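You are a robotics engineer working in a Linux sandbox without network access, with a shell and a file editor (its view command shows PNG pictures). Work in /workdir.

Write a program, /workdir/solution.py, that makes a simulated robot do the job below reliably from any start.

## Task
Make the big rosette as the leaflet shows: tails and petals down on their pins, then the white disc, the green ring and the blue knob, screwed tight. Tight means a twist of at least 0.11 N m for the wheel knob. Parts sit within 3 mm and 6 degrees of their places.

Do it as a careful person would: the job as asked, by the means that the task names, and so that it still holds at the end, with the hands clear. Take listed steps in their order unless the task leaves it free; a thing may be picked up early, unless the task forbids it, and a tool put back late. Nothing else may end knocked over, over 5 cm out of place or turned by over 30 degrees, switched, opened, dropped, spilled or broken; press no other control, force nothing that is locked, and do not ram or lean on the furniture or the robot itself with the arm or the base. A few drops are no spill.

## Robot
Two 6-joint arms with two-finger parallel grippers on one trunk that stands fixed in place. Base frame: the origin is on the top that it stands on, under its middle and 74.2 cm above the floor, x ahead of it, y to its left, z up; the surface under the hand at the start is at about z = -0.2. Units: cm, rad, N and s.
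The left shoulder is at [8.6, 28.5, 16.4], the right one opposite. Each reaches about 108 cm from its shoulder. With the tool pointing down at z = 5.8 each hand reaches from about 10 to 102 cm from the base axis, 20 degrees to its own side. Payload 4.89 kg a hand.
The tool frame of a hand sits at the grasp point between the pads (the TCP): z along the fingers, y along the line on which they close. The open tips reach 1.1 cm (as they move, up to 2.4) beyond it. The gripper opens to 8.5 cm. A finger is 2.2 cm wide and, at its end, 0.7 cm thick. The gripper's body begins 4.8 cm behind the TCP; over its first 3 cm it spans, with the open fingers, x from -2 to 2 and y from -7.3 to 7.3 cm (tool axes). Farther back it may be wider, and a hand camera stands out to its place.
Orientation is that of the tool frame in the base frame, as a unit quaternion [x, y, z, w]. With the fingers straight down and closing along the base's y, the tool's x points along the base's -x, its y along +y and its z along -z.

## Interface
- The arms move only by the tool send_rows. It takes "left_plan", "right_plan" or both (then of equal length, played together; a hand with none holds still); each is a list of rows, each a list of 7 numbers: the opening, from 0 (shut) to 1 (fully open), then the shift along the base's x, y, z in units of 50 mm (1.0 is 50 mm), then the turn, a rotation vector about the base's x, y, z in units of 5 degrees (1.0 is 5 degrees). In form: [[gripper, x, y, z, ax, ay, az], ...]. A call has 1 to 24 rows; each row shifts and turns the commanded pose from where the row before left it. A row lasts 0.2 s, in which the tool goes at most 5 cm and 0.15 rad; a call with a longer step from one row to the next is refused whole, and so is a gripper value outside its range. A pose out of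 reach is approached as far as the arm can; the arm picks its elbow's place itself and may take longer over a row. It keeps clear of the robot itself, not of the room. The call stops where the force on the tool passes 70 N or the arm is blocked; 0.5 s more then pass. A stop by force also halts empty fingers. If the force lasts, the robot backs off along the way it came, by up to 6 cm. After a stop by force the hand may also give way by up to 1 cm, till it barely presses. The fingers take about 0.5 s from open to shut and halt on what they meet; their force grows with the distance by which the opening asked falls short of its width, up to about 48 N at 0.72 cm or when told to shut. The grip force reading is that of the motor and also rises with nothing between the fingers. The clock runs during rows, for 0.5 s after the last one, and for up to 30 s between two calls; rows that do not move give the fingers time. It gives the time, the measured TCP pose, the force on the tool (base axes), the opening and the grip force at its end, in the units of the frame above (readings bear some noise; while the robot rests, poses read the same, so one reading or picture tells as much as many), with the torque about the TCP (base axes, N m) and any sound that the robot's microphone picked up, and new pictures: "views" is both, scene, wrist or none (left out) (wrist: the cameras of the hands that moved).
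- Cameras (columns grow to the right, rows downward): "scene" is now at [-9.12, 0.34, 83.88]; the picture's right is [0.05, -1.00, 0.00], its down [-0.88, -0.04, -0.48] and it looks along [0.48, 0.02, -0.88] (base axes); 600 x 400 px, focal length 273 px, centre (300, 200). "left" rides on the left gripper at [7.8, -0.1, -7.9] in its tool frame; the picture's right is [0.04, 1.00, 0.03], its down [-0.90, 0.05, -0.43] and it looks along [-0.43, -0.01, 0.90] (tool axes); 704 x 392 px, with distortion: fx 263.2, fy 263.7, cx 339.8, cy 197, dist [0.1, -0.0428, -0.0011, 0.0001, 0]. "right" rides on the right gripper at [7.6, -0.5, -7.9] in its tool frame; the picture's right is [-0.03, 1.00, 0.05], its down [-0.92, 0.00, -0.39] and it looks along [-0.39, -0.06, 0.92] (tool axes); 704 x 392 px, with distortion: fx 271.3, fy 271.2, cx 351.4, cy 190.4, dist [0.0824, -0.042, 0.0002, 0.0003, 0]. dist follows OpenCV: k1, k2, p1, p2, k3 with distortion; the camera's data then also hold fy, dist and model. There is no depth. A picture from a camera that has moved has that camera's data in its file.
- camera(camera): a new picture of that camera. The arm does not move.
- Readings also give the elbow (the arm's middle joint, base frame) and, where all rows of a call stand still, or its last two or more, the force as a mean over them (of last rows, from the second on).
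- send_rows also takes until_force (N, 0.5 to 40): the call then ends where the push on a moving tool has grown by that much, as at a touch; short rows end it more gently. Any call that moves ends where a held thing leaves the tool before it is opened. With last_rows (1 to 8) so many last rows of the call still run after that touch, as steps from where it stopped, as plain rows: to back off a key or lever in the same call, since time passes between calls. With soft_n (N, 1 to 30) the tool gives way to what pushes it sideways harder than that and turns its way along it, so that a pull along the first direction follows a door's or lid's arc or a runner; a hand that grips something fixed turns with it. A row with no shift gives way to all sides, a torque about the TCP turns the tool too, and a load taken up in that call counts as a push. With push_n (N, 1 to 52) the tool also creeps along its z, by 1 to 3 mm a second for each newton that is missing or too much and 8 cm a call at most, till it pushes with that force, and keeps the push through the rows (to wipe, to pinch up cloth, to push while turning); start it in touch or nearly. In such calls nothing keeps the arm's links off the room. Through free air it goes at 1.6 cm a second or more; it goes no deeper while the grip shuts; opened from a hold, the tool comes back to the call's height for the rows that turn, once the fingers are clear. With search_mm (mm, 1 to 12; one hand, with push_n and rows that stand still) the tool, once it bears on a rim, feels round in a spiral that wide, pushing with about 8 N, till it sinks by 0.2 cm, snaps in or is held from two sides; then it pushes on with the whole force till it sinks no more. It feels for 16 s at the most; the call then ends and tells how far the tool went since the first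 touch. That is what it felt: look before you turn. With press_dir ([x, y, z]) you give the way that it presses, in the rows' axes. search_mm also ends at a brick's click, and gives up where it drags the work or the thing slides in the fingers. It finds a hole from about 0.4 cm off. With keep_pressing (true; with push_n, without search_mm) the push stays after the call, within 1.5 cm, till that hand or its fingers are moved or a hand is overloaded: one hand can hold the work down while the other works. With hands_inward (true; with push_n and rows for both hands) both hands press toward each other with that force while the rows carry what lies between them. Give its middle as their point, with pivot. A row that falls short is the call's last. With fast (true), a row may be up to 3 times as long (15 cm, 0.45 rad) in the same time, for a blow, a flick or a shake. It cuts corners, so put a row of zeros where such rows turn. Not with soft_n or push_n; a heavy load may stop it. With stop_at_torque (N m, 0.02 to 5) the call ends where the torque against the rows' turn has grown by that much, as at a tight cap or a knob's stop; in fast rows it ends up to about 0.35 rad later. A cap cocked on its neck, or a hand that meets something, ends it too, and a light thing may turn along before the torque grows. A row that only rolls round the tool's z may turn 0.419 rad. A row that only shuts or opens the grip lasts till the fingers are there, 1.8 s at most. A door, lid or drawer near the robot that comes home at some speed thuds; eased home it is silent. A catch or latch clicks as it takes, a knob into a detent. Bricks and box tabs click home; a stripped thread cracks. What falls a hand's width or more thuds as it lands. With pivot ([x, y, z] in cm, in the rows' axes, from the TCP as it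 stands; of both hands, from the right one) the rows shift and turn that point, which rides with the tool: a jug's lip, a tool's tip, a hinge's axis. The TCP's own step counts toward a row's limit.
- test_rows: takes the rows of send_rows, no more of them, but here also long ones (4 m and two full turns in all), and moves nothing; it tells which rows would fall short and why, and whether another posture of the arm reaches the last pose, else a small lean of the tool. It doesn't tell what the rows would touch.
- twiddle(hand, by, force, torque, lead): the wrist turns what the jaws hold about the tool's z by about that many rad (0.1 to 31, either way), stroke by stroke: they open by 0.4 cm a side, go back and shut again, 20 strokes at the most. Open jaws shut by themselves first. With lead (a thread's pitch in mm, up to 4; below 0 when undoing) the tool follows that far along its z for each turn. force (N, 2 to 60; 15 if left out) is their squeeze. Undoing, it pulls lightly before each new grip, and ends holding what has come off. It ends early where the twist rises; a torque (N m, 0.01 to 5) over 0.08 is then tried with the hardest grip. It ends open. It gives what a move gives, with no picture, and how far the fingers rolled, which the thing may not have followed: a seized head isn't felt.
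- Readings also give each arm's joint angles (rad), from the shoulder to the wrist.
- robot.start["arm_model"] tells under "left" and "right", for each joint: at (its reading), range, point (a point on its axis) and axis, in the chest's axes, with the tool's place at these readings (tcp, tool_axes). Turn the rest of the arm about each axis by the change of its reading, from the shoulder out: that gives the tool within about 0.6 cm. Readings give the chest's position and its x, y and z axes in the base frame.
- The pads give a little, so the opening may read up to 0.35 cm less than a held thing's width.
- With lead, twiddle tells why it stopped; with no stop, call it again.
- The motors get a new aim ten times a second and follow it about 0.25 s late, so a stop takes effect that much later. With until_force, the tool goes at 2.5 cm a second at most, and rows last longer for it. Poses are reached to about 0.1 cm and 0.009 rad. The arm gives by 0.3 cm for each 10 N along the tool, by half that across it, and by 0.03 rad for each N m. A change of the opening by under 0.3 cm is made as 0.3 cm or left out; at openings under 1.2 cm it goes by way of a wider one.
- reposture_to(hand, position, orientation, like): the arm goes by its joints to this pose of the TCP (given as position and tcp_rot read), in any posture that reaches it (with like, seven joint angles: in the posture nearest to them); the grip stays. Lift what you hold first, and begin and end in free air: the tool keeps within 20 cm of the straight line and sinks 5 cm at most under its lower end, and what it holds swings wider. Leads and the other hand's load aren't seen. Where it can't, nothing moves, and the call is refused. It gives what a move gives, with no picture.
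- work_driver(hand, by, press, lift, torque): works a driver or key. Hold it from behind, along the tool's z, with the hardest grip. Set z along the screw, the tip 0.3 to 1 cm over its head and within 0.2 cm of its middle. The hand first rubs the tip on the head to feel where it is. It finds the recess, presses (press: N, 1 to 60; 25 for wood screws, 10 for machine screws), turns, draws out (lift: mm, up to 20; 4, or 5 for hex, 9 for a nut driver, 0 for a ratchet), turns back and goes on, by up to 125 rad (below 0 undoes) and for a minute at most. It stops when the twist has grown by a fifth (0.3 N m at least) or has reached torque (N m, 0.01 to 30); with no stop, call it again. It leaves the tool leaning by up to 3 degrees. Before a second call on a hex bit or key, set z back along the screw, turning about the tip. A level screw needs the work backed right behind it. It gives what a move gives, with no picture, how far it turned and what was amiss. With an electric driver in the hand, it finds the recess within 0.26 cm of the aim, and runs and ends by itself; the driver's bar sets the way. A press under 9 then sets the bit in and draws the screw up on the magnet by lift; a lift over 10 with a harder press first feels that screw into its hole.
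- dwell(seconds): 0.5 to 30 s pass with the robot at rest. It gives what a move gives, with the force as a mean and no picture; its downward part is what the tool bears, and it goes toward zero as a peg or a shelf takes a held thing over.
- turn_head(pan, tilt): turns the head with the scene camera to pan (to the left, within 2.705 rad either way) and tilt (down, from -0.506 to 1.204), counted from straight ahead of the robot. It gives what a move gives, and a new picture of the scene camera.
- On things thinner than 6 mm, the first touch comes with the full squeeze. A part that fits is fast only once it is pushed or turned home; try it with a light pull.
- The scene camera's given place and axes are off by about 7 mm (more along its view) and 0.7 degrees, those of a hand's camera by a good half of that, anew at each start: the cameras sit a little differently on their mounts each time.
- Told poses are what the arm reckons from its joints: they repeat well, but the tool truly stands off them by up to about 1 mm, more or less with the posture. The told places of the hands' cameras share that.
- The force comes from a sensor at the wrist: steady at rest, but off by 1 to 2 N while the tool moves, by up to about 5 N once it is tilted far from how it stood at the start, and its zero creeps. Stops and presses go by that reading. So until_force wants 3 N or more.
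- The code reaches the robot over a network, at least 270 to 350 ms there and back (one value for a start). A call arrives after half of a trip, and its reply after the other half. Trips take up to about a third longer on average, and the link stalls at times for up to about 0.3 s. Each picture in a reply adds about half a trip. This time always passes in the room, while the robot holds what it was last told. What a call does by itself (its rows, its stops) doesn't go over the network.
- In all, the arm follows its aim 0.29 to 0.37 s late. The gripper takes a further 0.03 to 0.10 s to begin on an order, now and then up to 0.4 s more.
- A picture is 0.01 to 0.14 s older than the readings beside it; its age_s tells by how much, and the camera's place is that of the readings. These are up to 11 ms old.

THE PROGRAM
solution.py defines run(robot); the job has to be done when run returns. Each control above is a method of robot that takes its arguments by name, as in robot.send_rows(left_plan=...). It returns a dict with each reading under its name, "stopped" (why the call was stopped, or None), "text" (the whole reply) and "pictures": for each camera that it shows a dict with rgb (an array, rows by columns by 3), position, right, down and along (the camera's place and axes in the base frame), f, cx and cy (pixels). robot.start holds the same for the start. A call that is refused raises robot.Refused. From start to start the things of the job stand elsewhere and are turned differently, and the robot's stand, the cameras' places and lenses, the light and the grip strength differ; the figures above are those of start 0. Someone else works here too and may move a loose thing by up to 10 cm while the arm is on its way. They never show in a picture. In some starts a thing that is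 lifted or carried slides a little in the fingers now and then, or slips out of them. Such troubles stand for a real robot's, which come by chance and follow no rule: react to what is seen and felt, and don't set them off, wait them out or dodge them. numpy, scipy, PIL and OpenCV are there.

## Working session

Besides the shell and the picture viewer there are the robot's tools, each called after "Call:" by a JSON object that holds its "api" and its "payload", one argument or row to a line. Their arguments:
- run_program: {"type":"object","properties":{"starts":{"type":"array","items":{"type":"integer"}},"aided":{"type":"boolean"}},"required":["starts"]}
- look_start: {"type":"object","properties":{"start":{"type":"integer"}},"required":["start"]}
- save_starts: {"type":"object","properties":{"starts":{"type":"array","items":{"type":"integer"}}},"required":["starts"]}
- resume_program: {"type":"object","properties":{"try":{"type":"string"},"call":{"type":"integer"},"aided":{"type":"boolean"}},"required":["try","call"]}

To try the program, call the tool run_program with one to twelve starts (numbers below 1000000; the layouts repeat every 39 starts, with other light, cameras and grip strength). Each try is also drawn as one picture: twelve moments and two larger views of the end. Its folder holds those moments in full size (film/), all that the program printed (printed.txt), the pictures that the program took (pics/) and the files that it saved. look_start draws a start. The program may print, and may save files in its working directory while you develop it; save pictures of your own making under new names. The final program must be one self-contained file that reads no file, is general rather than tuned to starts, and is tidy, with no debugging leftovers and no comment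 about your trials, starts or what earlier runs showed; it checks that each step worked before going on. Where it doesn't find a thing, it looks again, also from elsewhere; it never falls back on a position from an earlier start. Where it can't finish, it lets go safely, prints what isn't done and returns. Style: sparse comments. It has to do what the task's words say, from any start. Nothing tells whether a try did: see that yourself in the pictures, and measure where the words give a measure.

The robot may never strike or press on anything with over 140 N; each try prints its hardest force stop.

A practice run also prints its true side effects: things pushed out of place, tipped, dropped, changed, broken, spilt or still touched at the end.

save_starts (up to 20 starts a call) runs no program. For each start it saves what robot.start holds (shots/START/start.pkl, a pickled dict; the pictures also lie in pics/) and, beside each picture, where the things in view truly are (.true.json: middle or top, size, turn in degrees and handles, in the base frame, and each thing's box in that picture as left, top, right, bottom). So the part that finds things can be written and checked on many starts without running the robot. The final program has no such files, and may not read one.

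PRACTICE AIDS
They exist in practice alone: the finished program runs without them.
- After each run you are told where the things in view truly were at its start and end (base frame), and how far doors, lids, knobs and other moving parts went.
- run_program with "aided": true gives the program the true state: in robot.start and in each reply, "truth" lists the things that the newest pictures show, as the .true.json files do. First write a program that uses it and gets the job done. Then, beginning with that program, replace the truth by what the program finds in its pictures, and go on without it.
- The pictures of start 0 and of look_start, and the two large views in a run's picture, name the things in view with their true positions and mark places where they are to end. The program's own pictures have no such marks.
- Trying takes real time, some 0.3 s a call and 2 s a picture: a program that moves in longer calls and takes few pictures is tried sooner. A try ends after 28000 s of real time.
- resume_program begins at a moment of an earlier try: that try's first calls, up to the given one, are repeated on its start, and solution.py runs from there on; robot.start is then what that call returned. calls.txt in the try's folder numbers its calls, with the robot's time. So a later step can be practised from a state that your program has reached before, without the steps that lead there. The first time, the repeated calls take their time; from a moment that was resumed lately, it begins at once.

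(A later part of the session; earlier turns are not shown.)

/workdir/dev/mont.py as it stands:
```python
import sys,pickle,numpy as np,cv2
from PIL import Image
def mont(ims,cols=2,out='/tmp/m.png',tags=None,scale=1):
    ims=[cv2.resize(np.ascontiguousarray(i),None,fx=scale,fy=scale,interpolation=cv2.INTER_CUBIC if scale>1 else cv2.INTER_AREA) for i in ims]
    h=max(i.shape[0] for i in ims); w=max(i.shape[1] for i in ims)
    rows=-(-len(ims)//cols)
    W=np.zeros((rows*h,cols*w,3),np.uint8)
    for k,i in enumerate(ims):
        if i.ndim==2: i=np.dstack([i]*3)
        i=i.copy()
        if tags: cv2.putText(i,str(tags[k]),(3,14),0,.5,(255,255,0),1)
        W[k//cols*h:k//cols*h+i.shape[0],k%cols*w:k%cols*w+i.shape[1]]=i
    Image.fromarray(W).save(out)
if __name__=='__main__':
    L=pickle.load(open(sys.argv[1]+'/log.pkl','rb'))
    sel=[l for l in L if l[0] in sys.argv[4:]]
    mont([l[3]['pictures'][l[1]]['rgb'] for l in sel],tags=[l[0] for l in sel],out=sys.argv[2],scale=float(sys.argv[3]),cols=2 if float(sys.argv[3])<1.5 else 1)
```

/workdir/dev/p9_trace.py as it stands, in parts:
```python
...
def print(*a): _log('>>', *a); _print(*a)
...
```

```bash
cd /workdir && ls runs | tail -5; grep -n "" runs/009_start6/trace.txt | awk -F: '$2 ~ /^25[0-9] /{f=1} f' | cut -d: -f2- | cut -c1-230 | head -130
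```

```text
008_start19
008_start6
009_start11
009_start19
009_start6
250 t601 lower_onto_seat/feel l {'until_force': 7} p [26.71, 14.01, 4.58] w 5.52 F [0.4, -0.1, 0.6] M [-0.01, 0.01, 0.01] {'stopped': 'stopped in row 16 (lef'}
   fit 549 lower_onto_seat/check_grip [251] share 0.75 at [26.71, 13.97, 2.35] yaw -180.0 tilt 0.4 d [0.02, 0.01, -0.01] [0.0, 0.3, -0.0]
GAP Step(colour='green', kind='ring', seat=0) 0.06
252 t604 let_go/grip l  p [26.71, 14.01, 4.58] w 6.24 F [0.2, 0.4, 0.6] M [-0.05, 0.01, 0.01] 
253 t606 let_go/look l  p [26.7, 14.02, 8.58] w 6.24 F [-0.1, 0.3, 0.1] M [-0.04, -0.01, 0.0] 
   fit 562  [253] share 0.83 at [26.74, 13.93, 2.23] yaw 18.5 tilt 0.0 d [-0.06, -0.12, -0.05] [0.0, -0.0, -0.0]
254 t610 find/lookouts/look l  p [32.96, 35.97, 31.92] w 6.24 F [-0.1, -0.1, 0.5] M [0.02, -0.02, 0.0] 
255 t613 find/look_over/look l  p [29.8, 29.37, 14.0] w 6.24 F [-0.1, 0.4, 1.2] M [-0.07, -0.04, 0.02] 
   fit 596 find [255] share 0.97 at [18.21, 32.74, -0.55] yaw 0.0 tilt 0.0 d [-0.16, -0.05, -0.75] [-0.0, -0.0, 0.0]
256 choose_grasp/can_go every row is in reach
257 t616 pick/look l  p [20.46, 31.95, 5.57] w 4.63 F [0.0, -0.5, 1.9] M [-0.01, -0.07, -0.02] 
   fit 597 pick [255, 257] share 0.56 at [18.19, 32.78, -1.49] yaw 0.0 tilt 0.0 d [-0.01, 0.04, -0.94] [-0.0, -0.0, 0.0]
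   WIDE 598 share 0.73 at [18.47, 32.69, -0.82] d [0.26, -0.05, -0.27] [-2.9, -10.6, -0.0]
258 t618 pick l  p [19.85, 32.13, 4.75] w 4.63 F [-0.1, -0.3, 2.0] M [0.01, -0.08, -0.01] {'left hand out of reach, approached as far as the arm can': "row 2 (row 2: the arm would meet the robot's body; short by 1.0 cm and 0.087 r
259 t619 pick/settle l  p [19.84, 32.14, 4.75] w 4.63 F [0.0, -0.5, 1.7] M [0.03, -0.04, -0.02] {'left hand out of reach, approached as far as the arm can': "row 1 (row 1: the arm would meet the robot's body; short by 0.7 cm and 0
260 t620 pick/settle l  p [19.84, 32.14, 4.75] w 4.63 F [0.0, -0.2, 1.8] M [0.0, -0.04, -0.01] {'left hand out of reach, approached as far as the arm can': "row 1 (row 1: the arm would meet the robot's body; short by 0.7 cm and 0.
261 t622 pick/settle l  p [19.84, 32.14, 4.75] w 4.63 F [-0.3, -0.3, 1.8] M [0.01, -0.09, -0.01] {'left hand out of reach, approached as far as the arm can': "row 1 (row 1: the arm would meet the robot's body; short by 0.7 cm and 
262 t625 pick/feel l {'until_force': 4} p [19.73, 32.21, 4.56] w 4.63 F [0.0, -0.8, 2.2] M [0.07, -0.07, 0.0] 
!! SETBACK something is in the way beside the knob
263 t627 free_hand l  p [19.68, 32.22, 8.97] w 4.63 F [-0.1, -0.4, 1.1] M [0.05, -0.04, -0.03] 
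264 t630 find/lookouts/look l  p [32.91, 35.9, 31.99] w 4.63 F [-0.3, 0.0, 0.4] M [0.01, -0.05, -0.01] 
265 t634 find/look_over/look l  p [30.0, 29.65, 13.99] w 4.63 F [0.2, 0.0, 1.6] M [-0.01, 0.01, -0.01] 
   fit 630 find [265] share 0.44 at [18.24, 32.8, -1.18] yaw 0.0 tilt 0.0 d [-0.42, -0.06, -1.2] [-0.0, -0.0, 0.0]
   WIDE 637 share 0.79 at [18.63, 32.87, -0.64] d [-0.03, 0.01, -0.66] [3.1, -15.0, 6.0]
266 choose_grasp/can_go every row is in reach
267 t637 pick/look l  p [19.43, 30.85, 5.57] w 4.63 F [-0.2, -0.7, 1.4] M [0.04, -0.06, -0.02] 
   fit 643 pick [265, 267] share 0.74 at [18.6, 32.87, -0.78] yaw 5.7 tilt 15.3 d [-0.07, -0.0, -0.12] [-0.0, 0.0, 0.0]
268 t639 pick l  p [19.1, 31.41, 3.89] w 4.63 F [0.1, -0.6, 1.5] M [0.01, -0.02, 0.0] 
269 t642 pick/feel l {'until_force': 4} p [18.82, 31.94, 2.29] w 4.63 F [-0.1, -0.8, 2.3] M [0.0, -0.03, -0.02] {'stopped': 'stopped in row 10 (lef'}
270 t644 pick/grip l  p [18.83, 31.93, 2.33] w 3.6 F [-0.2, -0.9, 1.8] M [0.06, -0.06, -0.03] 
271 t646 pick/look l  p [18.85, 31.96, 8.72] w 3.6 F [-0.1, -0.5, 1.1] M [0.02, -0.03, -0.02] 
   fit 656 pick/check_grip [271] share 0.69 at [18.69, 32.93, 5.65] yaw 5.7 tilt 15.2 d [0.09, 0.08, -0.01] [-0.0, 0.1, 0.0]
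   WIDE 667 share 0.85 at [18.27, 32.83, 5.82] d [-0.27, 0.03, 0.28] [-2.6, 14.8, -1.3]
!! SETBACK the knob needs another grip
272 t648 free_hand l  p [18.86, 31.96, 8.72] w 3.6 F [-0.1, -0.6, 1.2] M [0.03, -0.02, -0.01] 
273 free_hand/set_down/can_go every row is in reach
274 t652 free_hand/set_down l  p [32.97, 31.92, 4.41] w 3.6 F [-0.4, -0.7, 0.7] M [0.07, -0.05, 0.0] 
275 t655 free_hand/set_down/feel l {'until_force': 4} p [32.97, 31.91, 2.81] w 3.6 F [-0.2, -0.7, 1.7] M [0.04, -0.08, 0.02] {'stopped': 'stopped in row 14 (lef'}
276 t657 set_down/let_go/grip l  p [32.96, 31.91, 2.81] w 4.33 F [-0.3, -0.3, 1.1] M [0.01, -0.06, 0.02] 
277 t659 set_down/let_go/look l  p [32.92, 31.93, 6.8] w 4.33 F [-0.5, -0.4, 0.9] M [0.02, -0.07, -0.04] 
278 t661 free_hand l  p [32.92, 31.93, 9.0] w 4.33 F [0.1, -0.4, 0.8] M [0.04, 0.0, 0.0] 
279 t664 find/lookouts/look l  p [32.97, 35.98, 31.94] w 4.33 F [0.0, 0.3, 0.6] M [-0.05, -0.03, -0.01] 
280 t667 find/look_over/look l  p [37.88, 33.02, 14.05] w 4.33 F [-0.1, 0.1, 1.0] M [0.01, -0.02, 0.01] 
   fit 690 find [280] share 0.66 at [32.93, 33.04, -1.16] yaw 0.0 tilt 0.0 d [0.09, 0.03, -1.7] [-0.0, 0.0, 0.0]
   WIDE 699 share 1.00 at [33.74, 33.15, -4.38] d [0.91, 0.14, -4.91] [-1.5, -7.2, 4.9]
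281 choose_grasp/can_go every row is in reach
282 t671 pick/look l  p [33.64, 32.24, 2.29] w 4.68 F [-1.8, -0.8, 12.5] M [-0.26, 0.21, 0.0] 
   fit 703 pick [280, 282] share 0.40 at [33.71, 33.13, -4.12] yaw 5.0 tilt 7.4 d [-0.01, -0.03, 0.26] [-0.0, 0.0, 0.0]
   WIDE 714 share 0.65 at [32.92, 33.1, -0.27] d [-0.3, -0.11, 4.18] [6.1, 9.7, -2.7]
283 t673 pick l  p [33.62, 32.09, 3.95] w 4.63 F [-0.2, -0.3, 1.1] M [0.03, -0.06, -0.02] 
284 t675 pick/settle l  p [33.6, 32.07, 3.88] w 4.63 F [0.0, -0.6, 0.9] M [0.06, -0.02, -0.03] 
285 t676 pick/settle l  p [33.61, 32.07, 3.87] w 4.63 F [-0.6, -0.7, 1.0] M [0.09, -0.09, -0.05] 
286 t679 pick/feel l {'until_force': 4} p [33.29, 32.49, 2.53] w 4.63 F [0.1, -0.3, 1.4] M [0.01, -0.01, 0.01] 
287 t680 pick/grip l  p [33.31, 32.49, 2.54] w 3.68 F [0.0, -0.5, 1.4] M [0.03, -0.03, 0.0] 
288 t682 pick/look l  p [33.28, 32.48, 8.42] w 3.68 F [0.0, -0.1, 0.7] M [0.01, -0.03, -0.01] 
   fit 716 pick/check_grip [288] share 0.68 at [32.94, 33.0, 5.63] yaw 5.0 tilt 4.9 d [0.07, -0.06, 0.04] [-0.0, -0.2, -0.0]
   WIDE 721 share 1.00 at [32.93, 33.05, 5.76] d [0.06, -0.01, 0.16] [-2.5, -2.2, 0.5]
!! SETBACK the knob needs another grip
289 t684 free_hand l  p [33.29, 32.48, 8.41] w 3.68 F [-0.3, -0.4, 1.0] M [0.04, -0.07, -0.02] 
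290 free_hand/set_down/can_go every row is in reach
291 t688 free_hand/set_down l  p [40.2, 34.01, 4.16] w 3.68 F [-0.5, -0.5, 0.8] M [0.06, -0.08, 0.0] 
292 t692 free_hand/set_down/feel l {'until_force': 4} p [40.25, 34.02, 2.61] w 3.68 F [-0.5, 0.3, 0.7] M [-0.05, -0.09, 0.0] {'stopped': 'stopped in row 14 (lef'}
293 t694 set_down/let_go/grip l  p [40.18, 34.03, 2.59] w 4.35 F [-0.7, 0.0, 0.7] M [0.0, -0.1, 0.01] 
294 t695 set_down/let_go/look l  p [40.11, 34.0, 6.57] w 4.35 F [-0.3, 0.1, 0.2] M [0.02, -0.05, -0.01] 
295 t697 free_hand l  p [40.16, 34.01, 9.03] w 4.35 F [-0.7, -0.2, 0.2] M [0.06, -0.12, -0.02] 
296 t702 find/lookouts/look l  p [33.03, 35.94, 32.02] w 4.35 F [0.2, 0.1, 0.5] M [-0.01, 0.02, 0.0] 
297 t705 find/look_over/look l  p [45.24, 34.54, 14.04] w 4.35 F [-0.4, 0.2, 0.6] M [-0.01, -0.07, -0.01] 
   fit 749 find [297] share 0.72 at [40.53, 34.56, -1.33] yaw 0.0 tilt 0.0 d [0.21, 0.03, -1.7] [0.0, 0.0, 0.0]
   WIDE 750 share 0.91 at [41.04, 34.61, -4.4] d [0.71, 0.09, -4.77] [-1.5, 6.8, -0.0]
298 choose_grasp/can_go every row is in reach
299 choose_grasp/can_go every row is in reach
300 t709 pick/look l  p [41.92, 34.76, 2.15] w 4.76 F [-0.6, -2.6, 13.6] M [-0.24, -0.37, -0.01] 
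   fit 762 pick [297, 300] share 0.50 at [40.98, 34.6, -4.01] yaw -0.1 tilt 6.9 d [-0.1, -0.02, 0.37] [-0.0, -0.0, 0.0]
!! SETBACK the knob has been moved
301 t712 free_hand l  p [41.82, 34.73, 8.57] w 4.68 F [-0.5, 0.1, 0.4] M [0.01, -0.1, 0.02] 
302 t715 find/lookouts/look l  p [33.03, 36.03, 31.98] w 4.68 F [-0.2, 0.4, 0.3] M [-0.05, -0.05, 0.0] 
303 t718 find/look_over/look l  p [45.37, 34.45, 13.96] w 4.68 F [0.0, 0.4, 1.2] M [-0.06, -0.02, -0.02] 
   fit 796 find [303] share 0.69 at [40.6, 34.43, -1.31] yaw 0.0 tilt 0.0 d [0.19, 0.01, -1.68] [0.0, 0.0, 0.0]
   WIDE 805 share 0.92 at [41.28, 34.25, -4.3] d [0.87, -0.18, -4.67] [-12.7, -1.2, 4.1]
304 choose_grasp/can_go every row is in reach
305 choose_grasp/can_go every row is in reach
306 t722 pick/look l  p [41.18, 35.6, 2.58] w 4.84 F [-5.0, 0.2, 26.3] M [-0.44, 0.02, -0.03] 
   fit 809 pick [303, 306] share 0.36 at [41.26, 34.25, -4.16] yaw 4.2 tilt 12.8 d [-0.02, -0.03, 0.14] [0.0, 0.0, 0.0]
   WIDE 817 share 0.60 at [40.86, 34.51, -3.53] d [-0.39, 0.11, 0.82] [15.1, 12.0, 8.8]
307 t723 pick l  p [41.32, 35.46, 2.62] w 4.76 F [-0.5, 1.1, 4.4] M [-0.22, -0.02, 0.0] {'stopped': 'stopped in row 3 (left hand): the force on the tool passed its limit at 70 N (the readings are from after the stop); the commande
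!! SETBACK the left arm is held up
308 t726 free_hand l  p [41.28, 35.42, 8.92] w 4.63 F [0.0, 0.6, 0.2] M [-0.08, -0.02, -0.03] {'stops so far': '1, the hardest at 70 N'}
309 t729 find/lookouts/look l  p [32.96, 35.95, 31.94] w 4.63 F [0.0, 0.1, 0.5] M [0.0, -0.03, -0.02] {'stops so far': '1, the hardest at 70 N'}
310 t732 find/look_over/look l  p [45.55, 34.65, 14.02] w 4.63 F [-0.3, 0.3, 0.9] M [-0.03, -0.05, 0.0] {'stops so far': '1, the hardest at 70 N'}
   fit 842 find [310] share 0.71 at [40.69, 34.63, -1.31] yaw 0.0 tilt 0.0 d [0.19, 0.04, -1.69] [-0.0, 0.0, 0.0]
   WIDE 847 share 0.93 at [41.3, 34.58, -4.4] d [0.8, -0.01, -4.77] [-6.8, 1.8, 0.5]
311 choose_grasp/can_go every row is in reach
312 choose_grasp/can_go every row is in reach
313 t737 pick/look l  p [41.5, 35.34, 2.16] w 4.72 F [-1.6, 2.2, 12.3] M [0.24, 0.23, -0.01] {'stops so far': '1, the hardest at 70 N'}
   fit 855 pick [310, 313] share 0.39 at [41.26, 34.57, -4.14] yaw 0.4 tilt 7.0 d [-0.05, -0.05, 0.25] [0.0, -0.0, 0.0]
   WIDE 857 share 0.57 at [41.31, 34.34, -3.74] d [-0.01, -0.32, 0.62] [-12.6, -5.2, 0.0]
314 t739 pick l  p [41.17, 35.89, 1.33] w 5.88 F [-5.5, -1.7, 41.9] M [0.0, -0.44, 0.11] {'stops so far': '1, the hardest at 70 N'}
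315 t740 pick/settle l  p [41.26, 35.92, 1.46] w 5.75 F [-0.2, 1.9, 42.0] M [0.0, -0.51, -0.15] {'stops so far': '1, the hardest at 70 N'}
316 t742 pick/settle l  p [41.23, 35.93, 1.43] w 5.8 F [4.7, 1.6, 40.7] M [0.0, -0.52, 0.0] {'stops so far': '1, the hardest at 70 N'}
317 t743 pick/settle l  p [41.22, 35.91, 1.43] w 5.84 F [9.8, 5.3, 39.4] M [0.04, -0.66, 0.02] {'stops so far': '1, the hardest at 70 N'}
318 t744 pick/feel l {'until_force': 4} p [41.16, 35.9, 1.96] w 5.24 F [-4.9, -2.5, 21.0] M [0.04, 0.32, 0.06] {'stopped': 'stopped in row 2 (left', 'stops so far': '1, the hardest at 70 N'}
!! SETBACK something is in the way beside the knob
319 t746 free_hand l  p [41.14, 35.88, 5.42] w 4.72 F [-0.2, 0.9, -0.1] M [-0.12, -0.07, -0.02] {'stopped': 'stopped in row 3 (left hand): the held thing left the tool; the commanded pose is now the measured one', 'stops so far': 
!! SETBACK the left arm is held up
320 t748 free_hand l  p [41.15, 35.89, 8.98] w 4.72 F [-0.2, 0.9, -0.5] M [-0.14, -0.06, -0.03] {'stops so far': '1, the hardest at 70 N'}
321 t751 find/lookouts/look l  p [32.96, 35.97, 32.03] w 4.72 F [-0.1, 0.1, 0.3] M [0.01, -0.02, 0.0] {'stops so far': '1, the hardest at 70 N'}
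322 t754 find/look_over/look l  p [45.96, 34.28, 13.95] w 4.72 F [-0.3, 0.7, 1.1] M [-0.08, -0.06, -0.01] {'stops so far': '1, the hardest at 70 N'}
   fit 890 find [322] share 0.68 at [41.27, 34.53, -1.36] yaw 0.0 tilt 0.0 d [0.3, 0.21, -1.44] [-0.0, -0.0, 0.0]
   WIDE 897 share 1.00 at [42.1, 34.9, -4.39] d [1.13, 0.58, -4.47] [5.0, -8.4, 6.8]
323 choose_grasp/can_go every row is in reach
324 choose_grasp/can_go every row is in reach
325 t759 pick/look l  p [41.15, 34.27, 2.26] w 4.84 F [-6.5, -0.3, 20.8] M [-0.09, 0.64, -0.01] {'stops so far': '1, the hardest at 70 N'}
   fit 903 pick [322, 325] share 0.38 at [42.1, 34.89, -4.29] yaw 6.4 tilt 9.7 d [0.02, -0.0, 0.09] [0.0, -0.0, 0.0]
   WIDE 911 share 0.56 at [41.75, 34.23, -2.32] d [-0.1, -0.47, 2.15] [-19.3, 7.5, 12.5]
326 t762 pick l  p [41.4, 35.38, 1.97] w 5.12 F [-4.3, -3.7, 20.2] M [0.06, 0.28, 0.06] {'stops so far': '1, the hardest at 70 N'}
327 t763 pick/settle l  p [41.46, 35.38, 1.97] w 5.08 F [-4.7, -2.5, 18.0] M [0.01, 0.24, 0.16] {'stops so far': '1, the hardest at 70 N'}
328 t765 pick/settle l  p [41.38, 35.38, 1.96] w 5.17 F [-1.6, -1.7, 17.6] M [0.05, 0.2, 0.1] {'stops so far': '1, the hardest at 70 N'}
329 t766 pick/feel l {'until_force': 4} p [41.52, 35.45, 2.23] w 4.72 F [2.1, -2.2, 10.2] M [-0.02, 0.08, 0.03] {'stopped': 'stopped in row 2 (left', 'stops so far': '1, the hardest at 70 N'}
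!! SETBACK something is in the way beside the knob
>> something is in the way beside the knob
```

```bash
cd /workdir && cat dev/tv.py && python3 dev/tv.py 009_start6 3 60 596 597 598 630 637 690 699 749 750 p280 p297 p257
```

```text
import os; os.environ['OMP_NUM_THREADS']=os.environ['OPENBLAS_NUM_THREADS']='1'
import sys,pickle,time,glob; sys.path.insert(0,'/workdir/dev')
from lib import *
from mont import mont
from PIL import Image
np.set_printoptions(precision=3,suppress=True,linewidth=170)
class Run:
    def __init__(s,name):
        s.dir=glob.glob(f'/workdir/runs/{name}')[0]; s.name=name; s.T=pickle.load(open(s.dir+'/trace.pkl','rb')); s.fits=s.T['fits']; s.calls=s.T['calls']; s.files={}
        for c in ('left','right','scene'):
            ids=[(i,c) for i,k in enumerate(s.calls) if k[2] and c in k[2]['pictures']]
            fs=sorted(glob.glob(f'{s.dir}/pics/*_{c}.png'),key=lambda f:int(os.path.basename(f).split('_')[0]))
            s.files.update(zip(ids[::-1],fs[::-1]))
    def pic(s,id):
        p=dict(s.calls[id[0]][2]['pictures'][id[1]]); p['rgb']=np.array(Image.open(s.files[id]).convert('RGB')); return p
    def view(s,rec):
        id,(mount,width),err=rec; v=View(s.pic(id),mount,err.copy(),width); v.id=id; v.truth=s.calls[id[0]][2].get('truth'); return v
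    def get(s,i):
        f=s.fits[i]; return [s.view(r) for r in f['views']],[Prism(*p) for p in f['shape']],f
def draw(v,items,k=2,crop=None,screens=()):
    im=cv2.resize(np.clip(v.rgb*min(2,110/v.rgb.mean()),0,255).astype(np.uint8),None,fx=k,fy=k,interpolation=cv2.INTER_CUBIC); allp=[]
    for b in [*v.screens,*screens]: cv2.polylines(im,[cv2.convexHull(((v.project(b)+.5)*k).astype(np.int32))],True,(0,0,255))
    for sh,pose in items:
        p,n,w=outline(v,sh,pose,screens)
        if not len(p): continue
        px=(v.project(carry(pose,p))+.5)*k; allp.append(px)
        for u in px: cv2.circle(im,tuple(u.astype(int)),1,(255,0,255),-1)
        m=match(v,sh,pose,2,screens)
        if len(m.points):
          for u,e in zip((v.project(carry(pose,m.points))+.5)*k,misfit(v,m,pose)):
            if abs(e)<1.2: cv2.circle(im,tuple(u.astype(int)),1,(0,255,255),-1)
    if crop and allp:
        a=np.vstack(allp); c=((a.min(0)+a.max(0))/2).astype(int); x=np.clip(c[0]-crop//2,0,im.shape[1]-crop); y=np.clip(c[1]-crop//2,0,max(0,im.shape[0]-crop)); im=im[y:y+crop,x:x+crop]
    return im
def show(items,k=1,crop=None,cols=2,out='/tmp/m.png'):
    ims=[];tags=[]
    for R,i in items:
        if isinstance(i,str):
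            for f in [f for id,f in R.files.items() if id[0]==int(i[1:])]:
                ims.append(cv2.resize(np.array(Image.open(f).convert('RGB')),None,fx=k,fy=k)); tags.append(f'{R.name} {i}')
            continue
        vs,sh,f=R.get(i); h=f['kw'].get('held')
        for v in vs: ims.append(draw(v,[(sh,f['pose'])],k,crop,[] if h is None else [carry(v.tool,h)])); tags.append(f"{R.name} f{i} p{v.id[0]} {f['share']:.2f}")
    mont(ims,cols,out,tags)
if __name__=='__main__':
    R=Run(sys.argv[1]); k=float(sys.argv[2]); crop=int(sys.argv[3])
    show([(R,a if a[0]=='p' else int(a)) for a in sys.argv[4:]],k,crop,max(1,int(1450//(crop or 704*k))))
```

View /tmp/m.png

```text
read_image /tmp/m.png failed: ret.returncode=1, ret.stderr=b'convert: the picture is 50688x1176 pixels; each side may be at most 4096\n'
```

```bash
cd /workdir && python3 dev/tv.py 009_start6 3.5 360 596 598 630 637 690 699 749 750 721 667 714
```

```text
(no output)
```

View /tmp/m.png

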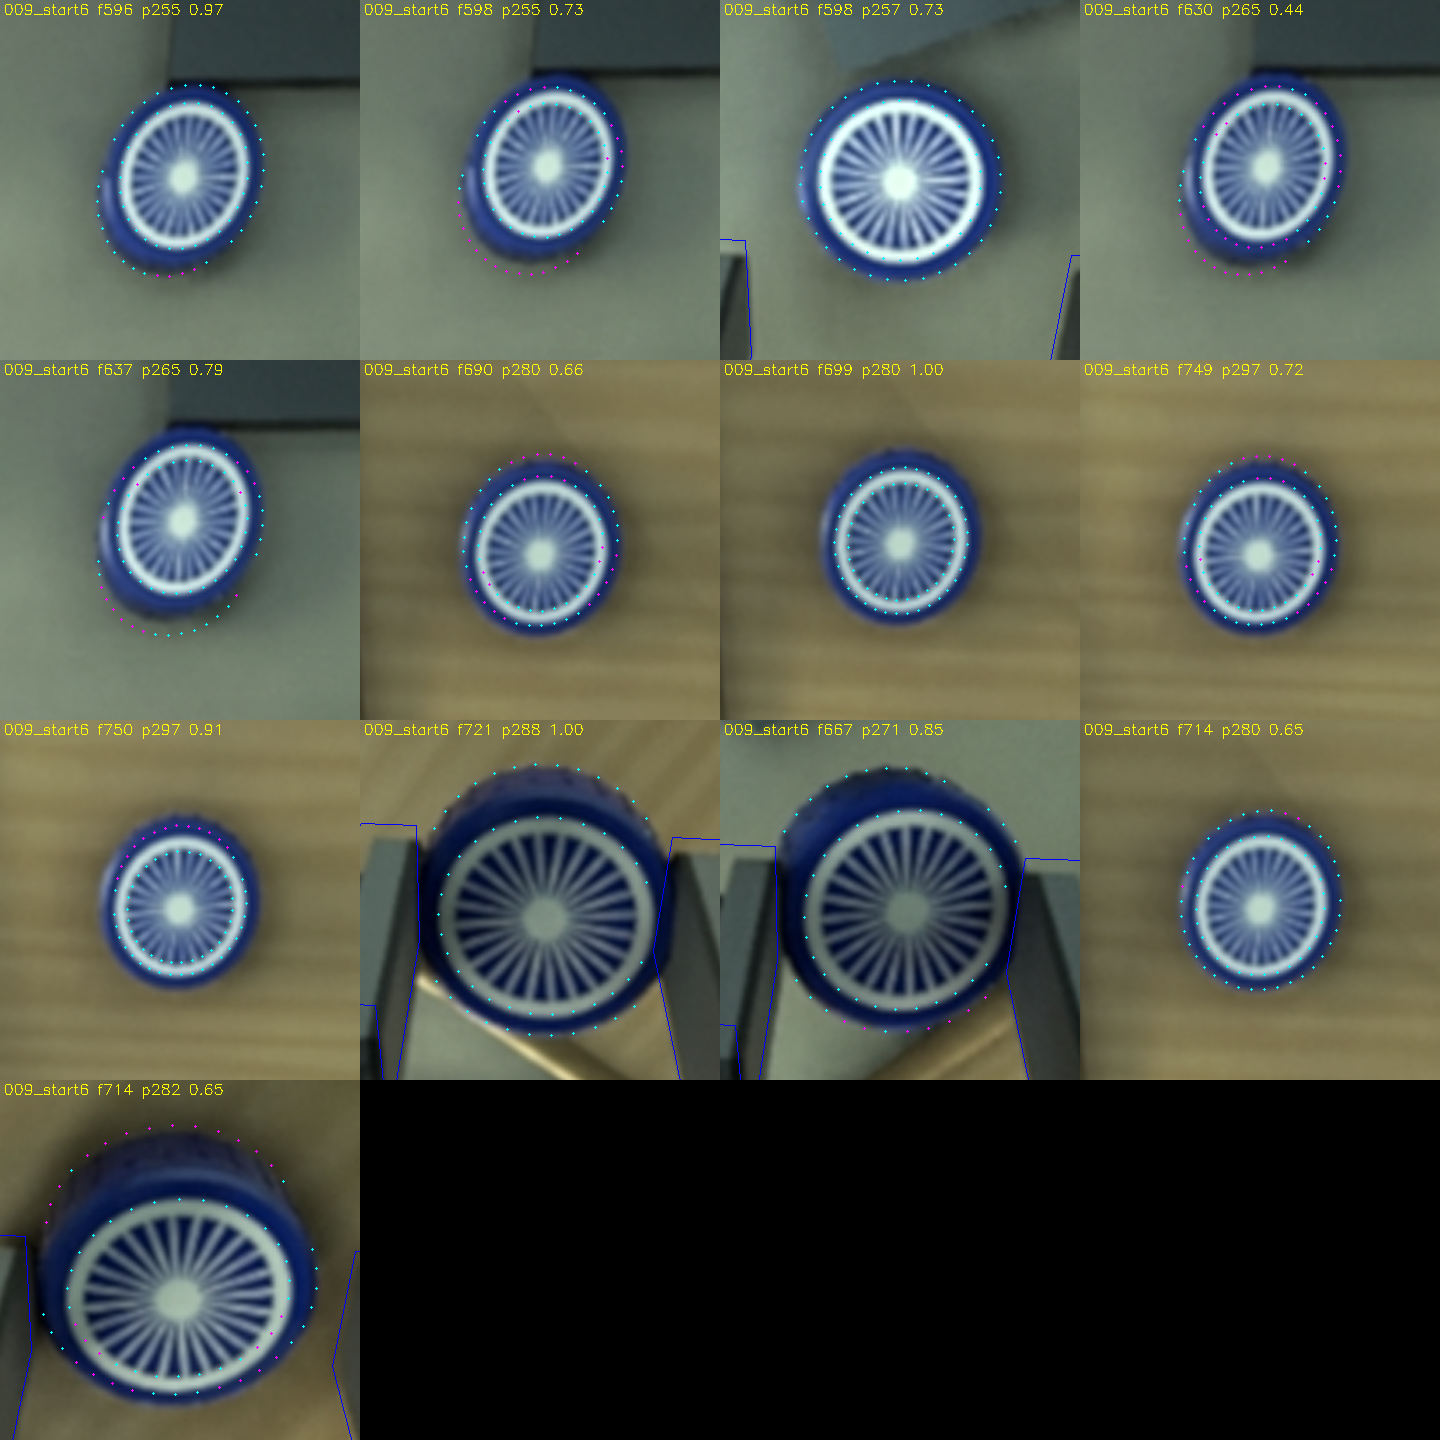

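```bash
cd /workdir && tail -14 runs/009_start19/trace.txt | cut -c1-220; cat > solution.py <<'EOF'
import numpy as np
def show(tag, r):
    print(tag, r['time'], r['left_position'], r['left_tcp_rot'], 'w', r['left_grip_width'], 'F', r['left_wrist_force'], 'M', r['left_moment'], {k: v for k, v in r.items() if not k.startswith(('left_', 'right_', 'chest', 'head', 'text', 'pictures', 'truth', 'time')) and v})
def truth(r):
    for t in r.get('truth', []) if isinstance(r.get('truth'), list) else []:
        s = str(t)
        if 'knob' in s or 'backing' in s: print('   ', s[:230])
def run(robot):
    show('start', robot.start)
    truth(robot.camera(camera='left'))
    for i in range(5):
        r = robot.twiddle(hand='left', by=6.28, lead=2, torque=0.18)
        show('tw', r)
        truth(robot.camera(camera='left'))
EOF
```

```text
247 t594 pick/settle l  p [26.3, 25.17, 4.28] w 4.44 F [0.9, 0.4, -0.7] M [-0.06, 0.12, 0.01] 
248 t596 pick/settle l  p [26.33, 25.07, 4.27] w 4.44 F [0.9, 0.3, -1.1] M [-0.04, 0.13, 0.01] 
249 t599 pick/feel l {'until_force': 4} p [26.26, 25.05, 2.37] w 4.44 F [0.9, 0.2, -0.7] M [-0.04, 0.14, 0.03] 
250 t601 pick/grip l  p [26.28, 25.05, 2.39] w 3.53 F [1.5, 0.2, 1.6] M [0.0, 0.17, 0.0] 
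251 t603 pick/look l  p [26.26, 25.06, 8.12] w 3.53 F [0.5, 0.4, -1.5] M [-0.07, 0.06, 0.0] 
   fit 542 pick/check_grip [251] share 1.00 at [26.29, 25.11, 5.42] yaw -0.0 tilt 0.2 d [-0.03, -0.02, -0.03] [-0.1, 0.1, 0.0]
252 t609 lower_onto_seat/line_up/look l  p [36.64, -0.74, 8.16] w 3.53 F [0.8, 0.6, -1.4] M [-0.1, 0.13, 0.01] 
253 t610 lower_onto_seat/line_up/look l  p [38.08, -4.21, 8.15] w 3.53 F [0.5, 0.7, -1.1] M [-0.12, 0.09, 0.01] 
   fit 543 lower_onto_seat/line_up/check_grip [253] share 0.98 at [38.03, -4.3, 5.47] yaw -169.5 tilt 0.1 d [-0.0, 0.01, -0.02] [-0.1, 0.1, 0.0]
   fit 544 lower_onto_seat/line_up/track_backing [253] share 0.90 at [37.89, 2.33, -0.78] yaw 95.3 tilt 0.0 d [-0.03, 0.05, 0.02] [-0.0, -0.0, -0.2]
254 t613 lower_onto_seat l  p [37.9, 2.39, 7.0] w 3.53 F [0.2, 0.3, -0.4] M [-0.06, 0.02, 0.02] 
255 t616 lower_onto_seat/feel l {'until_force': 7} p [37.91, 2.38, 6.3] w 3.53 F [0.5, 0.3, -0.1] M [-0.08, 0.03, 0.02] {'stopped': 'stopped in row 12 (lef'}
   fit 545 lower_onto_seat/check_grip [256] share 0.97 at [37.89, 2.31, 3.58] yaw -170.0 tilt 0.3 d [0.0, 0.01, -0.01] [-0.0, 0.0, 0.0]
GAP Step(colour='blue', kind='knob', seat=0) 0.65
```

Call:
{"api": "resume_program", "payload": {
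  "try": "009_start19",
  "call": 256,
  "aided": true
}}

```text
start 19: the program ran to its end; ended at 777 s after 11 calls; force stops 0; side effects: the hand isn't clear of rosette white; picture: runs/010_start19/film.png
truly, at the start (base frame, cm): rosette backing middle [37.7, 10.0, 1.5], turned -175.0 degrees; rosette petal middle [33.6, -20.9, 0.6], turned -82.0 degrees; rosette petal middle [34.6, -30.6, 0.6], turned -78.0 degrees; rosette petal middle [40.9, -17.3, 0.6], turned 124.0 degrees; rosette petal middle [42.6, -29.0, 0.6], turned -78.0 degrees; rosette petal middle [49.2, -19.7, 0.6], turned 45.0 degrees; rosette petal middle [51.5, -28.4, 0.6], turned 74.0 degrees; rosette tail middle [29.8, 45.6, 0.7], turned 175.0 degrees; rosette tail middle [29.3, 39.9, 0.7], turned 175.0 degrees; rosette tail middle [28.8, 34.3, 0.7], turned 175.0 degrees; rosette disc middle [43.7, 38.1, 0.4], turned 43.0 degrees; rosette ring middle [43.2, 27.6, 0.1], turned -137.0 degrees; wheel knob middle [26.3, 25.1, 0.3], turned 167.0 degrees; petal tray middle [41.6, -23.9, -0.2], turned -78.0 degrees; big rosette leaflet middle [64.0, 8.7, 12.4], turned -88.0 degrees; rosette parts tray middle [35.2, 35.5, -0.1], turned -95.0 degrees
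truly, at the end (base frame, cm): rosette backing middle [37.8, 6.0, 1.5], turned -177.0 degrees; rosette petal middle [37.7, 7.4, 1.1], turned 92.0 degrees; rosette petal middle [33.6, 4.9, 1.1], turned 151.0 degrees; rosette petal middle [42.3, 0.2, 1.0], turned -28.0 degrees; rosette petal middle [33.8, -0.1, 1.0], turned -150.0 degrees; rosette petal middle [38.1, -2.4, 1.0], turned -90.0 degrees; rosette petal middle [42.1, 5.2, 1.1], turned 32.0 degrees; rosette tail middle [41.2, 13.6, 0.3], turned 79.0 degrees; rosette tail middle [37.5, 13.9, 0.3], turned 92.0 degrees; rosette tail middle [33.8, 13.2, 0.3], turned 106.0 degrees; rosette disc middle [37.9, 2.5, 2.2], turned -72.0 degrees; rosette ring middle [37.9, 2.5, 2.4], turned 119.0 degrees; wheel knob middle [38.0, 2.6, 3.6], turned -8.0 degrees; white t-shirt middle [43.5, -48.0, 2.3], its own corners (two of the hem, then the upper outer ends) [[35.6, -48.7, -0.7], [42.8, -47.6, -0.7], [48.8, -57.6, -0.8], [37.8, -40.4, -0.8]], the middle of its top edge [52.0, -50.0, -0.4], 20% lying open; big rosette leaflet middle [64.0, 8.7, 12.4], turned -88.0 degrees; petal tray middle [41.6, -23.9, -0.2], turned -78.0 degrees
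, False, False, False], 'tcp': [53.49, -16.91, 11.44], 'tool_axes': [[-1.0, 0.0004, 0.0002], [0.0004, 1.0, 0.0002], [-0.0002, 0.0002, -1.0]]}}}
    {'name': 'rosette backing', 'centre': [37.6, 5.8, 1.5], 'size': [11.5, 18.3, 4.6], 'yaw': -175.0, 'tilt': 0, 'foot_top_z': [-0.9, 3.8]}
    {'name': 'wheel knob', 'centre': [37.9, 2.4, 4.2], 'size': [3.5, 3.5, 1.3], 'yaw': -3.0, 'tilt': 0, 'foot_top_z': [3.5, 4.9]}
tw 648.6 [37.95, 2.41, 6.14] [0.71, 0.705, -0.006, -0.002] w 5.21 F [0.7, 0.2, -1.3] M [-0.03, 0.11, 0.0] {'fingers rolled': 6.283, 'strokes': 4}
    {'name': 'rosette backing', 'centre': [37.6, 5.9, 1.5], 'size': [11.5, 18.3, 4.6], 'yaw': -176.0, 'tilt': 0, 'foot_top_z': [-0.9, 3.8]}
    {'name': 'wheel knob', 'centre': [37.9, 2.5, 4.1], 'size': [3.5, 3.5, 1.3], 'yaw': -5.0, 'tilt': 0, 'foot_top_z': [3.4, 4.7]}
tw 680.5 [37.95, 2.49, 6.13] [0.708, 0.707, -0.007, -0.002] w 5.21 F [0.5, 0.2, -1.4] M [-0.04, 0.08, 0.01] {'fingers rolled': 6.283, 'strokes': 4}
    {'name': 'rosette backing', 'centre': [37.6, 5.9, 1.5], 'size': [11.5, 18.3, 4.6], 'yaw': -176.0, 'tilt': 0, 'foot_top_z': [-0.9, 3.8]}
    {'name': 'wheel knob', 'centre': [37.9, 2.5, 4.0], 'size': [3.5, 3.5, 1.3], 'yaw': -6.0, 'tilt': 0, 'foot_top_z': [3.3, 4.6]}
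tw 713.0 [38.01, 2.45, 6.05] [0.706, 0.708, -0.005, -0.001] w 5.16 F [0.9, 0.5, -0.4] M [-0.07, 0.13, 0.0] {'fingers rolled': 6.283, 'strokes': 4}
    {'name': 'rosette backing', 'centre': [37.7, 5.8, 1.5], 'size': [11.5, 18.3, 4.6], 'yaw': -176.0, 'tilt': 0, 'foot_top_z': [-0.9, 3.8]}
    {'name': 'wheel knob', 'centre': [38.0, 2.4, 3.9], 'size': [3.5, 3.5, 1.3], 'yaw': -7.0, 'tilt': 0, 'foot_top_z': [3.2, 4.5]}
tw 744.6 [38.05, 2.49, 5.97] [0.706, 0.708, -0.007, -0.002] w 5.16 F [-0.1, 0.8, -1.4] M [-0.12, 0.0, 0.01] {'fingers rolled': 6.283, 'strokes': 4}
    {'name': 'rosette backing', 'centre': [37.8, 5.9, 1.5], 'size': [11.5, 18.3, 4.6], 'yaw': -177.0, 'tilt': 0, 'foot_top_z': [-0.9, 3.8]}
    {'name': 'wheel knob', 'centre': [38.0, 2.5, 3.7], 'size': [3.5, 3.5, 1.3], 'yaw': -7.0, 'tilt': 0, 'foot_top_z': [3.1, 4.4]}
tw 776.1 [38.05, 2.59, 5.95] [0.703, 0.711, -0.005, -0.002] w 5.16 F [1.1, 0.5, -1.1] M [-0.07, 0.16, 0.0] {'fingers rolled': 6.283, 'strokes': 4}
    {'name': 'rosette backing', 'centre': [37.8, 6.0, 1.5], 'size': [11.5, 18.3, 4.6], 'yaw': -177.0, 'tilt': 0, 'foot_top_z': [-0.9, 3.8]}
    {'name': 'wheel knob', 'centre': [38.0, 2.6, 3.6], 'size': [3.5, 3.5, 1.3], 'yaw': -8.0, 'tilt': 0, 'foot_top_z': [3.0, 4.3]}
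```

```bash
cd /workdir && tail -3 runs/010_start19/calls.txt | cut -c1-200; cat > solution.py <<'EOF'
import numpy as np
def show(tag, r):
    print(tag, r['time'], r['left_position'], r['left_tcp_rot'], 'w', r['left_grip_width'], 'F', r['left_wrist_force'], 'M', r['left_moment'], {k: v for k, v in r.items() if not k.startswith(('left_', 'right_', 'chest', 'head', 'text', 'pictures', 'truth', 'time', 'arm_')) and v})
def truth(r):
    for t in r.get('truth', []) if isinstance(r.get('truth'), list) else []:
        if 'knob' in t['name'] or 'backing' in t['name']: print('   ', t['name'], t['centre'], t['yaw'], {k: v for k, v in t.items() if k not in ('name', 'centre', 'yaw', 'size')})
def run(robot):
    for i in range(2):
        r = robot.twiddle(hand='left', by=6.28, lead=1.25, torque=0.18)
        show('tw', r)
        truth(robot.camera(camera='left'))
    robot.camera(camera='scene')
EOF
```

```text
265 744.9 s camera
266 776.1 s twiddle
267 776.5 s camera
```

Call:
{"api": "resume_program", "payload": {
  "try": "010_start19",
  "call": 267,
  "aided": true
}}

```text
start 19: the program ran to its end; ended at 830 s after 5 calls; force stops 0; side effects: none; picture: runs/011_start19/film.png
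truly, at the start (base frame, cm): rosette backing middle [37.7, 10.0, 1.5], turned -175.0 degrees; rosette petal middle [33.6, -20.9, 0.6], turned -82.0 degrees; rosette petal middle [34.6, -30.6, 0.6], turned -78.0 degrees; rosette petal middle [40.9, -17.3, 0.6], turned 124.0 degrees; rosette petal middle [42.6, -29.0, 0.6], turned -78.0 degrees; rosette petal middle [49.2, -19.7, 0.6], turned 45.0 degrees; rosette petal middle [51.5, -28.4, 0.6], turned 74.0 degrees; rosette tail middle [29.8, 45.6, 0.7], turned 175.0 degrees; rosette tail middle [29.3, 39.9, 0.7], turned 175.0 degrees; rosette tail middle [28.8, 34.3, 0.7], turned 175.0 degrees; rosette disc middle [43.7, 38.1, 0.4], turned 43.0 degrees; rosette ring middle [43.2, 27.6, 0.1], turned -137.0 degrees; wheel knob middle [26.3, 25.1, 0.3], turned 167.0 degrees; petal tray middle [41.6, -23.9, -0.2], turned -78.0 degrees; big rosette leaflet middle [64.0, 8.7, 12.4], turned -88.0 degrees; rosette parts tray middle [35.2, 35.5, -0.1], turned -95.0 degrees
truly, at the end (base frame, cm): rosette backing middle [34.9, -5.1, 1.5], turned -85.0 degrees; rosette petal middle [33.3, -5.2, 1.0], turned -175.0 degrees; rosette petal middle [36.2, -9.2, 1.0], turned -116.0 degrees; rosette petal middle [40.3, -0.3, 1.0], turned 66.0 degrees; rosette petal middle [41.1, -8.8, 1.0], turned -57.0 degrees; rosette petal middle [43.2, -4.4, 1.0], turned 3.0 degrees; rosette petal middle [35.4, -0.7, 1.0], turned 126.0 degrees; rosette tail middle [27.1, -2.2, 0.3], turned 173.0 degrees; rosette tail middle [27.0, -5.8, 0.3], turned -175.0 degrees; rosette tail middle [27.8, -9.5, 0.3], turned -160.0 degrees; rosette disc middle [38.3, -4.8, 2.2], turned 20.0 degrees; rosette ring middle [38.3, -4.9, 2.4], turned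 -148.0 degrees; wheel knob middle [38.3, -4.7, 3.6], turned -129.0 degrees; white t-shirt middle [43.5, -48.0, 2.3], its own corners (two of the hem, then the upper outer ends) [[35.6, -48.7, -0.7], [42.8, -47.6, -0.7], [48.8, -57.6, -0.8], [37.8, -40.4, -0.8]], the middle of its top edge [52.0, -50.0, -0.4], 20% lying open; big rosette leaflet middle [64.0, 8.7, 12.4], turned -88.0 degrees; petal tray middle [41.5, -25.0, -0.2], turned -80.0 degrees
tw 808.3 [38.0, 2.47, 6.12] [0.701, 0.713, -0.007, -0.001] w 5.16 F [1.0, 0.8, -1.3] M [-0.12, 0.15, 0.01] {'fingers rolled': 6.283, 'strokes': 4}
    rosette backing [39.9, -0.1, 1.5] 36.0 {'tilt': 0, 'foot_top_z': [-0.9, 3.8]}
    wheel knob [37.9, 2.6, 3.6] -9.0 {'tilt': 0, 'foot_top_z': [2.9, 4.2]}
tw 828.4 [38.09, 2.56, 6.09] [0.08, 0.997, -0.016, -0.008] w 0.0 F [0.4, 0.8, -0.7] M [-0.12, 0.05, 0.0] {'stopped': 'the grip shut on nothing', 'fingers rolled': 1.745, 'strokes': 2}
    rosette backing [34.9, -5.1, 1.5] -85.0 {'tilt': 0, 'foot_top_z': [-0.9, 3.8]}
    wheel knob [38.3, -4.7, 3.6] -129.0 {'tilt': 0, 'foot_top_z': [2.9, 4.2]}
```

```bash
cd /workdir && cat > dev/exp_head.py <<'EOF'
import numpy as np
def show(tag, r):
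    print(tag, r['time'], r['left_position'], 'yaw', round(float(np.degrees(2*np.arctan2(r['left_tcp_rot'][1], r['left_tcp_rot'][0]))),1), 'w', r['left_grip_width'], r['left_grasp_force'], 'F', r['left_wrist_force'], 'M', r['left_moment'], {k: str(v)[:110] for k, v in r.items() if not k.startswith(('left_', 'right_', 'chest', 'head', 'text', 'pictures', 'truth', 'time', 'arm_', 'stopped in')) and v})
    if isinstance(r.get('truth'), list): print('    ', [(t['name'][-4:], t['centre'], t['yaw']) for t in r['truth'] if 'knob' in t['name'] or 'backing' in t['name']])
U = np.radians(5)
EOF
cat dev/exp_head.py - > solution.py <<'EOF'
def run(robot):
    show('shut', robot.send_rows(left_plan=[[0,0,0,0,0,0,0]]*3, views='none'))
    show('push', robot.send_rows(left_plan=[[0,0,0,0,0,0,0]]*8, push_n=20, views='none'))
    for i in range(3):
        r = robot.send_rows(left_plan=[[0,0,0,0,0,0,-0.07/U]]*20, push_n=20, stop_at_torque=0.08, views='wrist')
        show('roll', r)
        if r['stopped']: break
    for i in range(6):
        r = robot.send_rows(left_plan=[[0,0,0,0,0,0,-0.02/U]]*3+[[0]*7]*3, push_n=20, views='wrist')
        show('fine', r)
EOF
```

```text
(no output)
```

Call:
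{"api": "resume_program", "payload": {
  "try": "010_start19",
  "call": 267,
  "aided": true
}}

```text
start 19: the program ran to its end; ended at 799 s after 11 calls; force stops 0; side effects: rosette knob is still touched; picture: runs/012_start19/film.png
truly, at the start (base frame, cm): rosette backing middle [37.7, 10.0, 1.5], turned -175.0 degrees; rosette petal middle [33.6, -20.9, 0.6], turned -82.0 degrees; rosette petal middle [34.6, -30.6, 0.6], turned -78.0 degrees; rosette petal middle [40.9, -17.3, 0.6], turned 124.0 degrees; rosette petal middle [42.6, -29.0, 0.6], turned -78.0 degrees; rosette petal middle [49.2, -19.7, 0.6], turned 45.0 degrees; rosette petal middle [51.5, -28.4, 0.6], turned 74.0 degrees; rosette tail middle [29.8, 45.6, 0.7], turned 175.0 degrees; rosette tail middle [29.3, 39.9, 0.7], turned 175.0 degrees; rosette tail middle [28.8, 34.3, 0.7], turned 175.0 degrees; rosette disc middle [43.7, 38.1, 0.4], turned 43.0 degrees; rosette ring middle [43.2, 27.6, 0.1], turned -137.0 degrees; wheel knob middle [26.3, 25.1, 0.3], turned 167.0 degrees; petal tray middle [41.6, -23.9, -0.2], turned -78.0 degrees; big rosette leaflet middle [64.0, 8.7, 12.4], turned -88.0 degrees; rosette parts tray middle [35.2, 35.5, -0.1], turned -95.0 degrees
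truly, at the end (base frame, cm): rosette backing middle [37.5, 5.1, 1.5], turned -179.0 degrees; rosette petal middle [37.5, 6.6, 1.0], turned 90.0 degrees; rosette petal middle [33.2, 4.1, 1.0], turned 149.0 degrees; rosette petal middle [41.8, -0.8, 1.0], turned -30.0 degrees; rosette petal middle [33.3, -0.8, 1.0], turned -151.0 degrees; rosette petal middle [37.5, -3.3, 1.0], turned -92.0 degrees; rosette petal middle [41.8, 4.2, 1.0], turned 31.0 degrees; rosette tail middle [41.1, 12.6, 0.3], turned 77.0 degrees; rosette tail middle [37.5, 13.1, 0.3], turned 90.0 degrees; rosette tail middle [33.7, 12.5, 0.3], turned 104.0 degrees; rosette disc middle [37.5, 1.7, 2.2], turned -74.0 degrees; rosette ring middle [37.4, 1.7, 2.4], turned 117.0 degrees; wheel knob middle [37.6, 1.7, 3.6], turned -132.0 degrees; white t-shirt middle [43.5, -48.0, 2.3], its own corners (two of the hem, then the upper outer ends) [[35.6, -48.7, -0.7], [42.8, -47.6, -0.7], [48.8, -57.6, -0.8], [37.8, -40.4, -0.8]], the middle of its top edge [52.0, -50.0, -0.4], 20% lying open; big rosette leaflet middle [64.0, 8.7, 12.4], turned -88.0 degrees; petal tray middle [41.6, -23.9, -0.2], turned -78.0 degrees
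 rad)', "left joints allow a turn about the tool's z of": '[0.0, -6.109]'}
     [('king', [37.9, 5.9, 1.5], -177.0), ('knob', [38.0, 2.5, 3.6], -131.0)]
fine 792.3 [38.04, 2.25, 5.9] yaw -31.8 w 3.48 61.0 F [3.0, 6.1, 20.1] M [-0.02, 0.21, -0.01] {'left hand out of reach, approached as far as the arm can': 'row 1 (row 1: joint 6 at its end (1 is at the shoulder); short by 0.0 cm and 0.017 rad)', "left joints allow a turn about the tool's z of": '[0.0, -6.109]'}
     [('king', [37.9, 5.7, 1.5], -178.0), ('knob', [38.0, 2.3, 3.6], -131.0)]
fine 793.7 [37.93, 2.09, 5.89] yaw -31.8 w 3.48 60.8 F [4.9, 5.9, 19.5] M [-0.07, 0.18, -0.01] {'left hand out of reach, approached as far as the arm can': 'row 1 (row 1: joint 6 at its end (1 is at the shoulder); short by 0.0 cm and 0.017 rad)', "left joints allow a turn about the tool's z of": '[0.0, -6.109]'}
     [('king', [37.8, 5.6, 1.5], -178.0), ('knob', [37.9, 2.2, 3.6], -131.0)]
fine 795.0 [37.83, 1.92, 5.91] yaw -32.3 w 3.48 60.8 F [4.5, 5.1, 20.2] M [-0.08, 0.15, 0.02] {'left hand out of reach, approached as far as the arm can': 'row 1 (row 1: joint 6 at its end (1 is at the shoulder); short by 0.0 cm and 0.017 rad)', "left joints allow a turn about the tool's z of": '[0.0, -6.109]'}
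     [('king', [37.7, 5.4, 1.5], -179.0), ('knob', [37.8, 2.0, 3.6], -132.0)]
fine 796.4 [37.81, 1.89, 5.91] yaw -32.3 w 3.48 60.8 F [5.1, 5.4, 17.7] M [-0.12, 0.14, 0.02] {'left hand out of reach, approached as far as the arm can': 'row 1 (row 1: joint 6 at its end (1 is at the shoulder); short by 0.0 cm and 0.017 rad)', "left joints allow a turn about the tool's z of": '[0.0, -6.109]'}
     [('king', [37.7, 5.4, 1.5], -179.0), ('knob', [37.8, 2.0, 3.6], -132.0)]
fine 797.8 [37.69, 1.75, 5.88] yaw -32.3 w 3.48 60.9 F [4.1, 6.2, 20.0] M [-0.09, 0.07, 0.01] {'left hand out of reach, approached as far as the arm can': 'row 1 (row 1: joint 6 at its end (1 is at the shoulder); short by 0.0 cm and 0.017 rad)', "left joints allow a turn about the tool's z of": '[0.0, -6.109]'}
     [('king', [37.6, 5.3, 1.5], -179.0), ('knob', [37.7, 1.9, 3.6], -132.0)]
fine 799.1 [37.61, 1.61, 5.89] yaw -32.8 w 3.48 60.9 F [3.7, 5.8, 20.3] M [-0.04, 0.03, 0.01] {'left hand out of reach, approached as far as the arm can': 'row 1 (row 1: joint 6 at its end (1 is at the shoulder); short by 0.0 cm and 0.017 rad)', "left joints allow a turn about the tool's z of": '[0.0, -6.109]'}
     [('king', [37.5, 5.1, 1.5], -179.0), ('knob', [37.6, 1.7, 3.6], -132.0)]
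```

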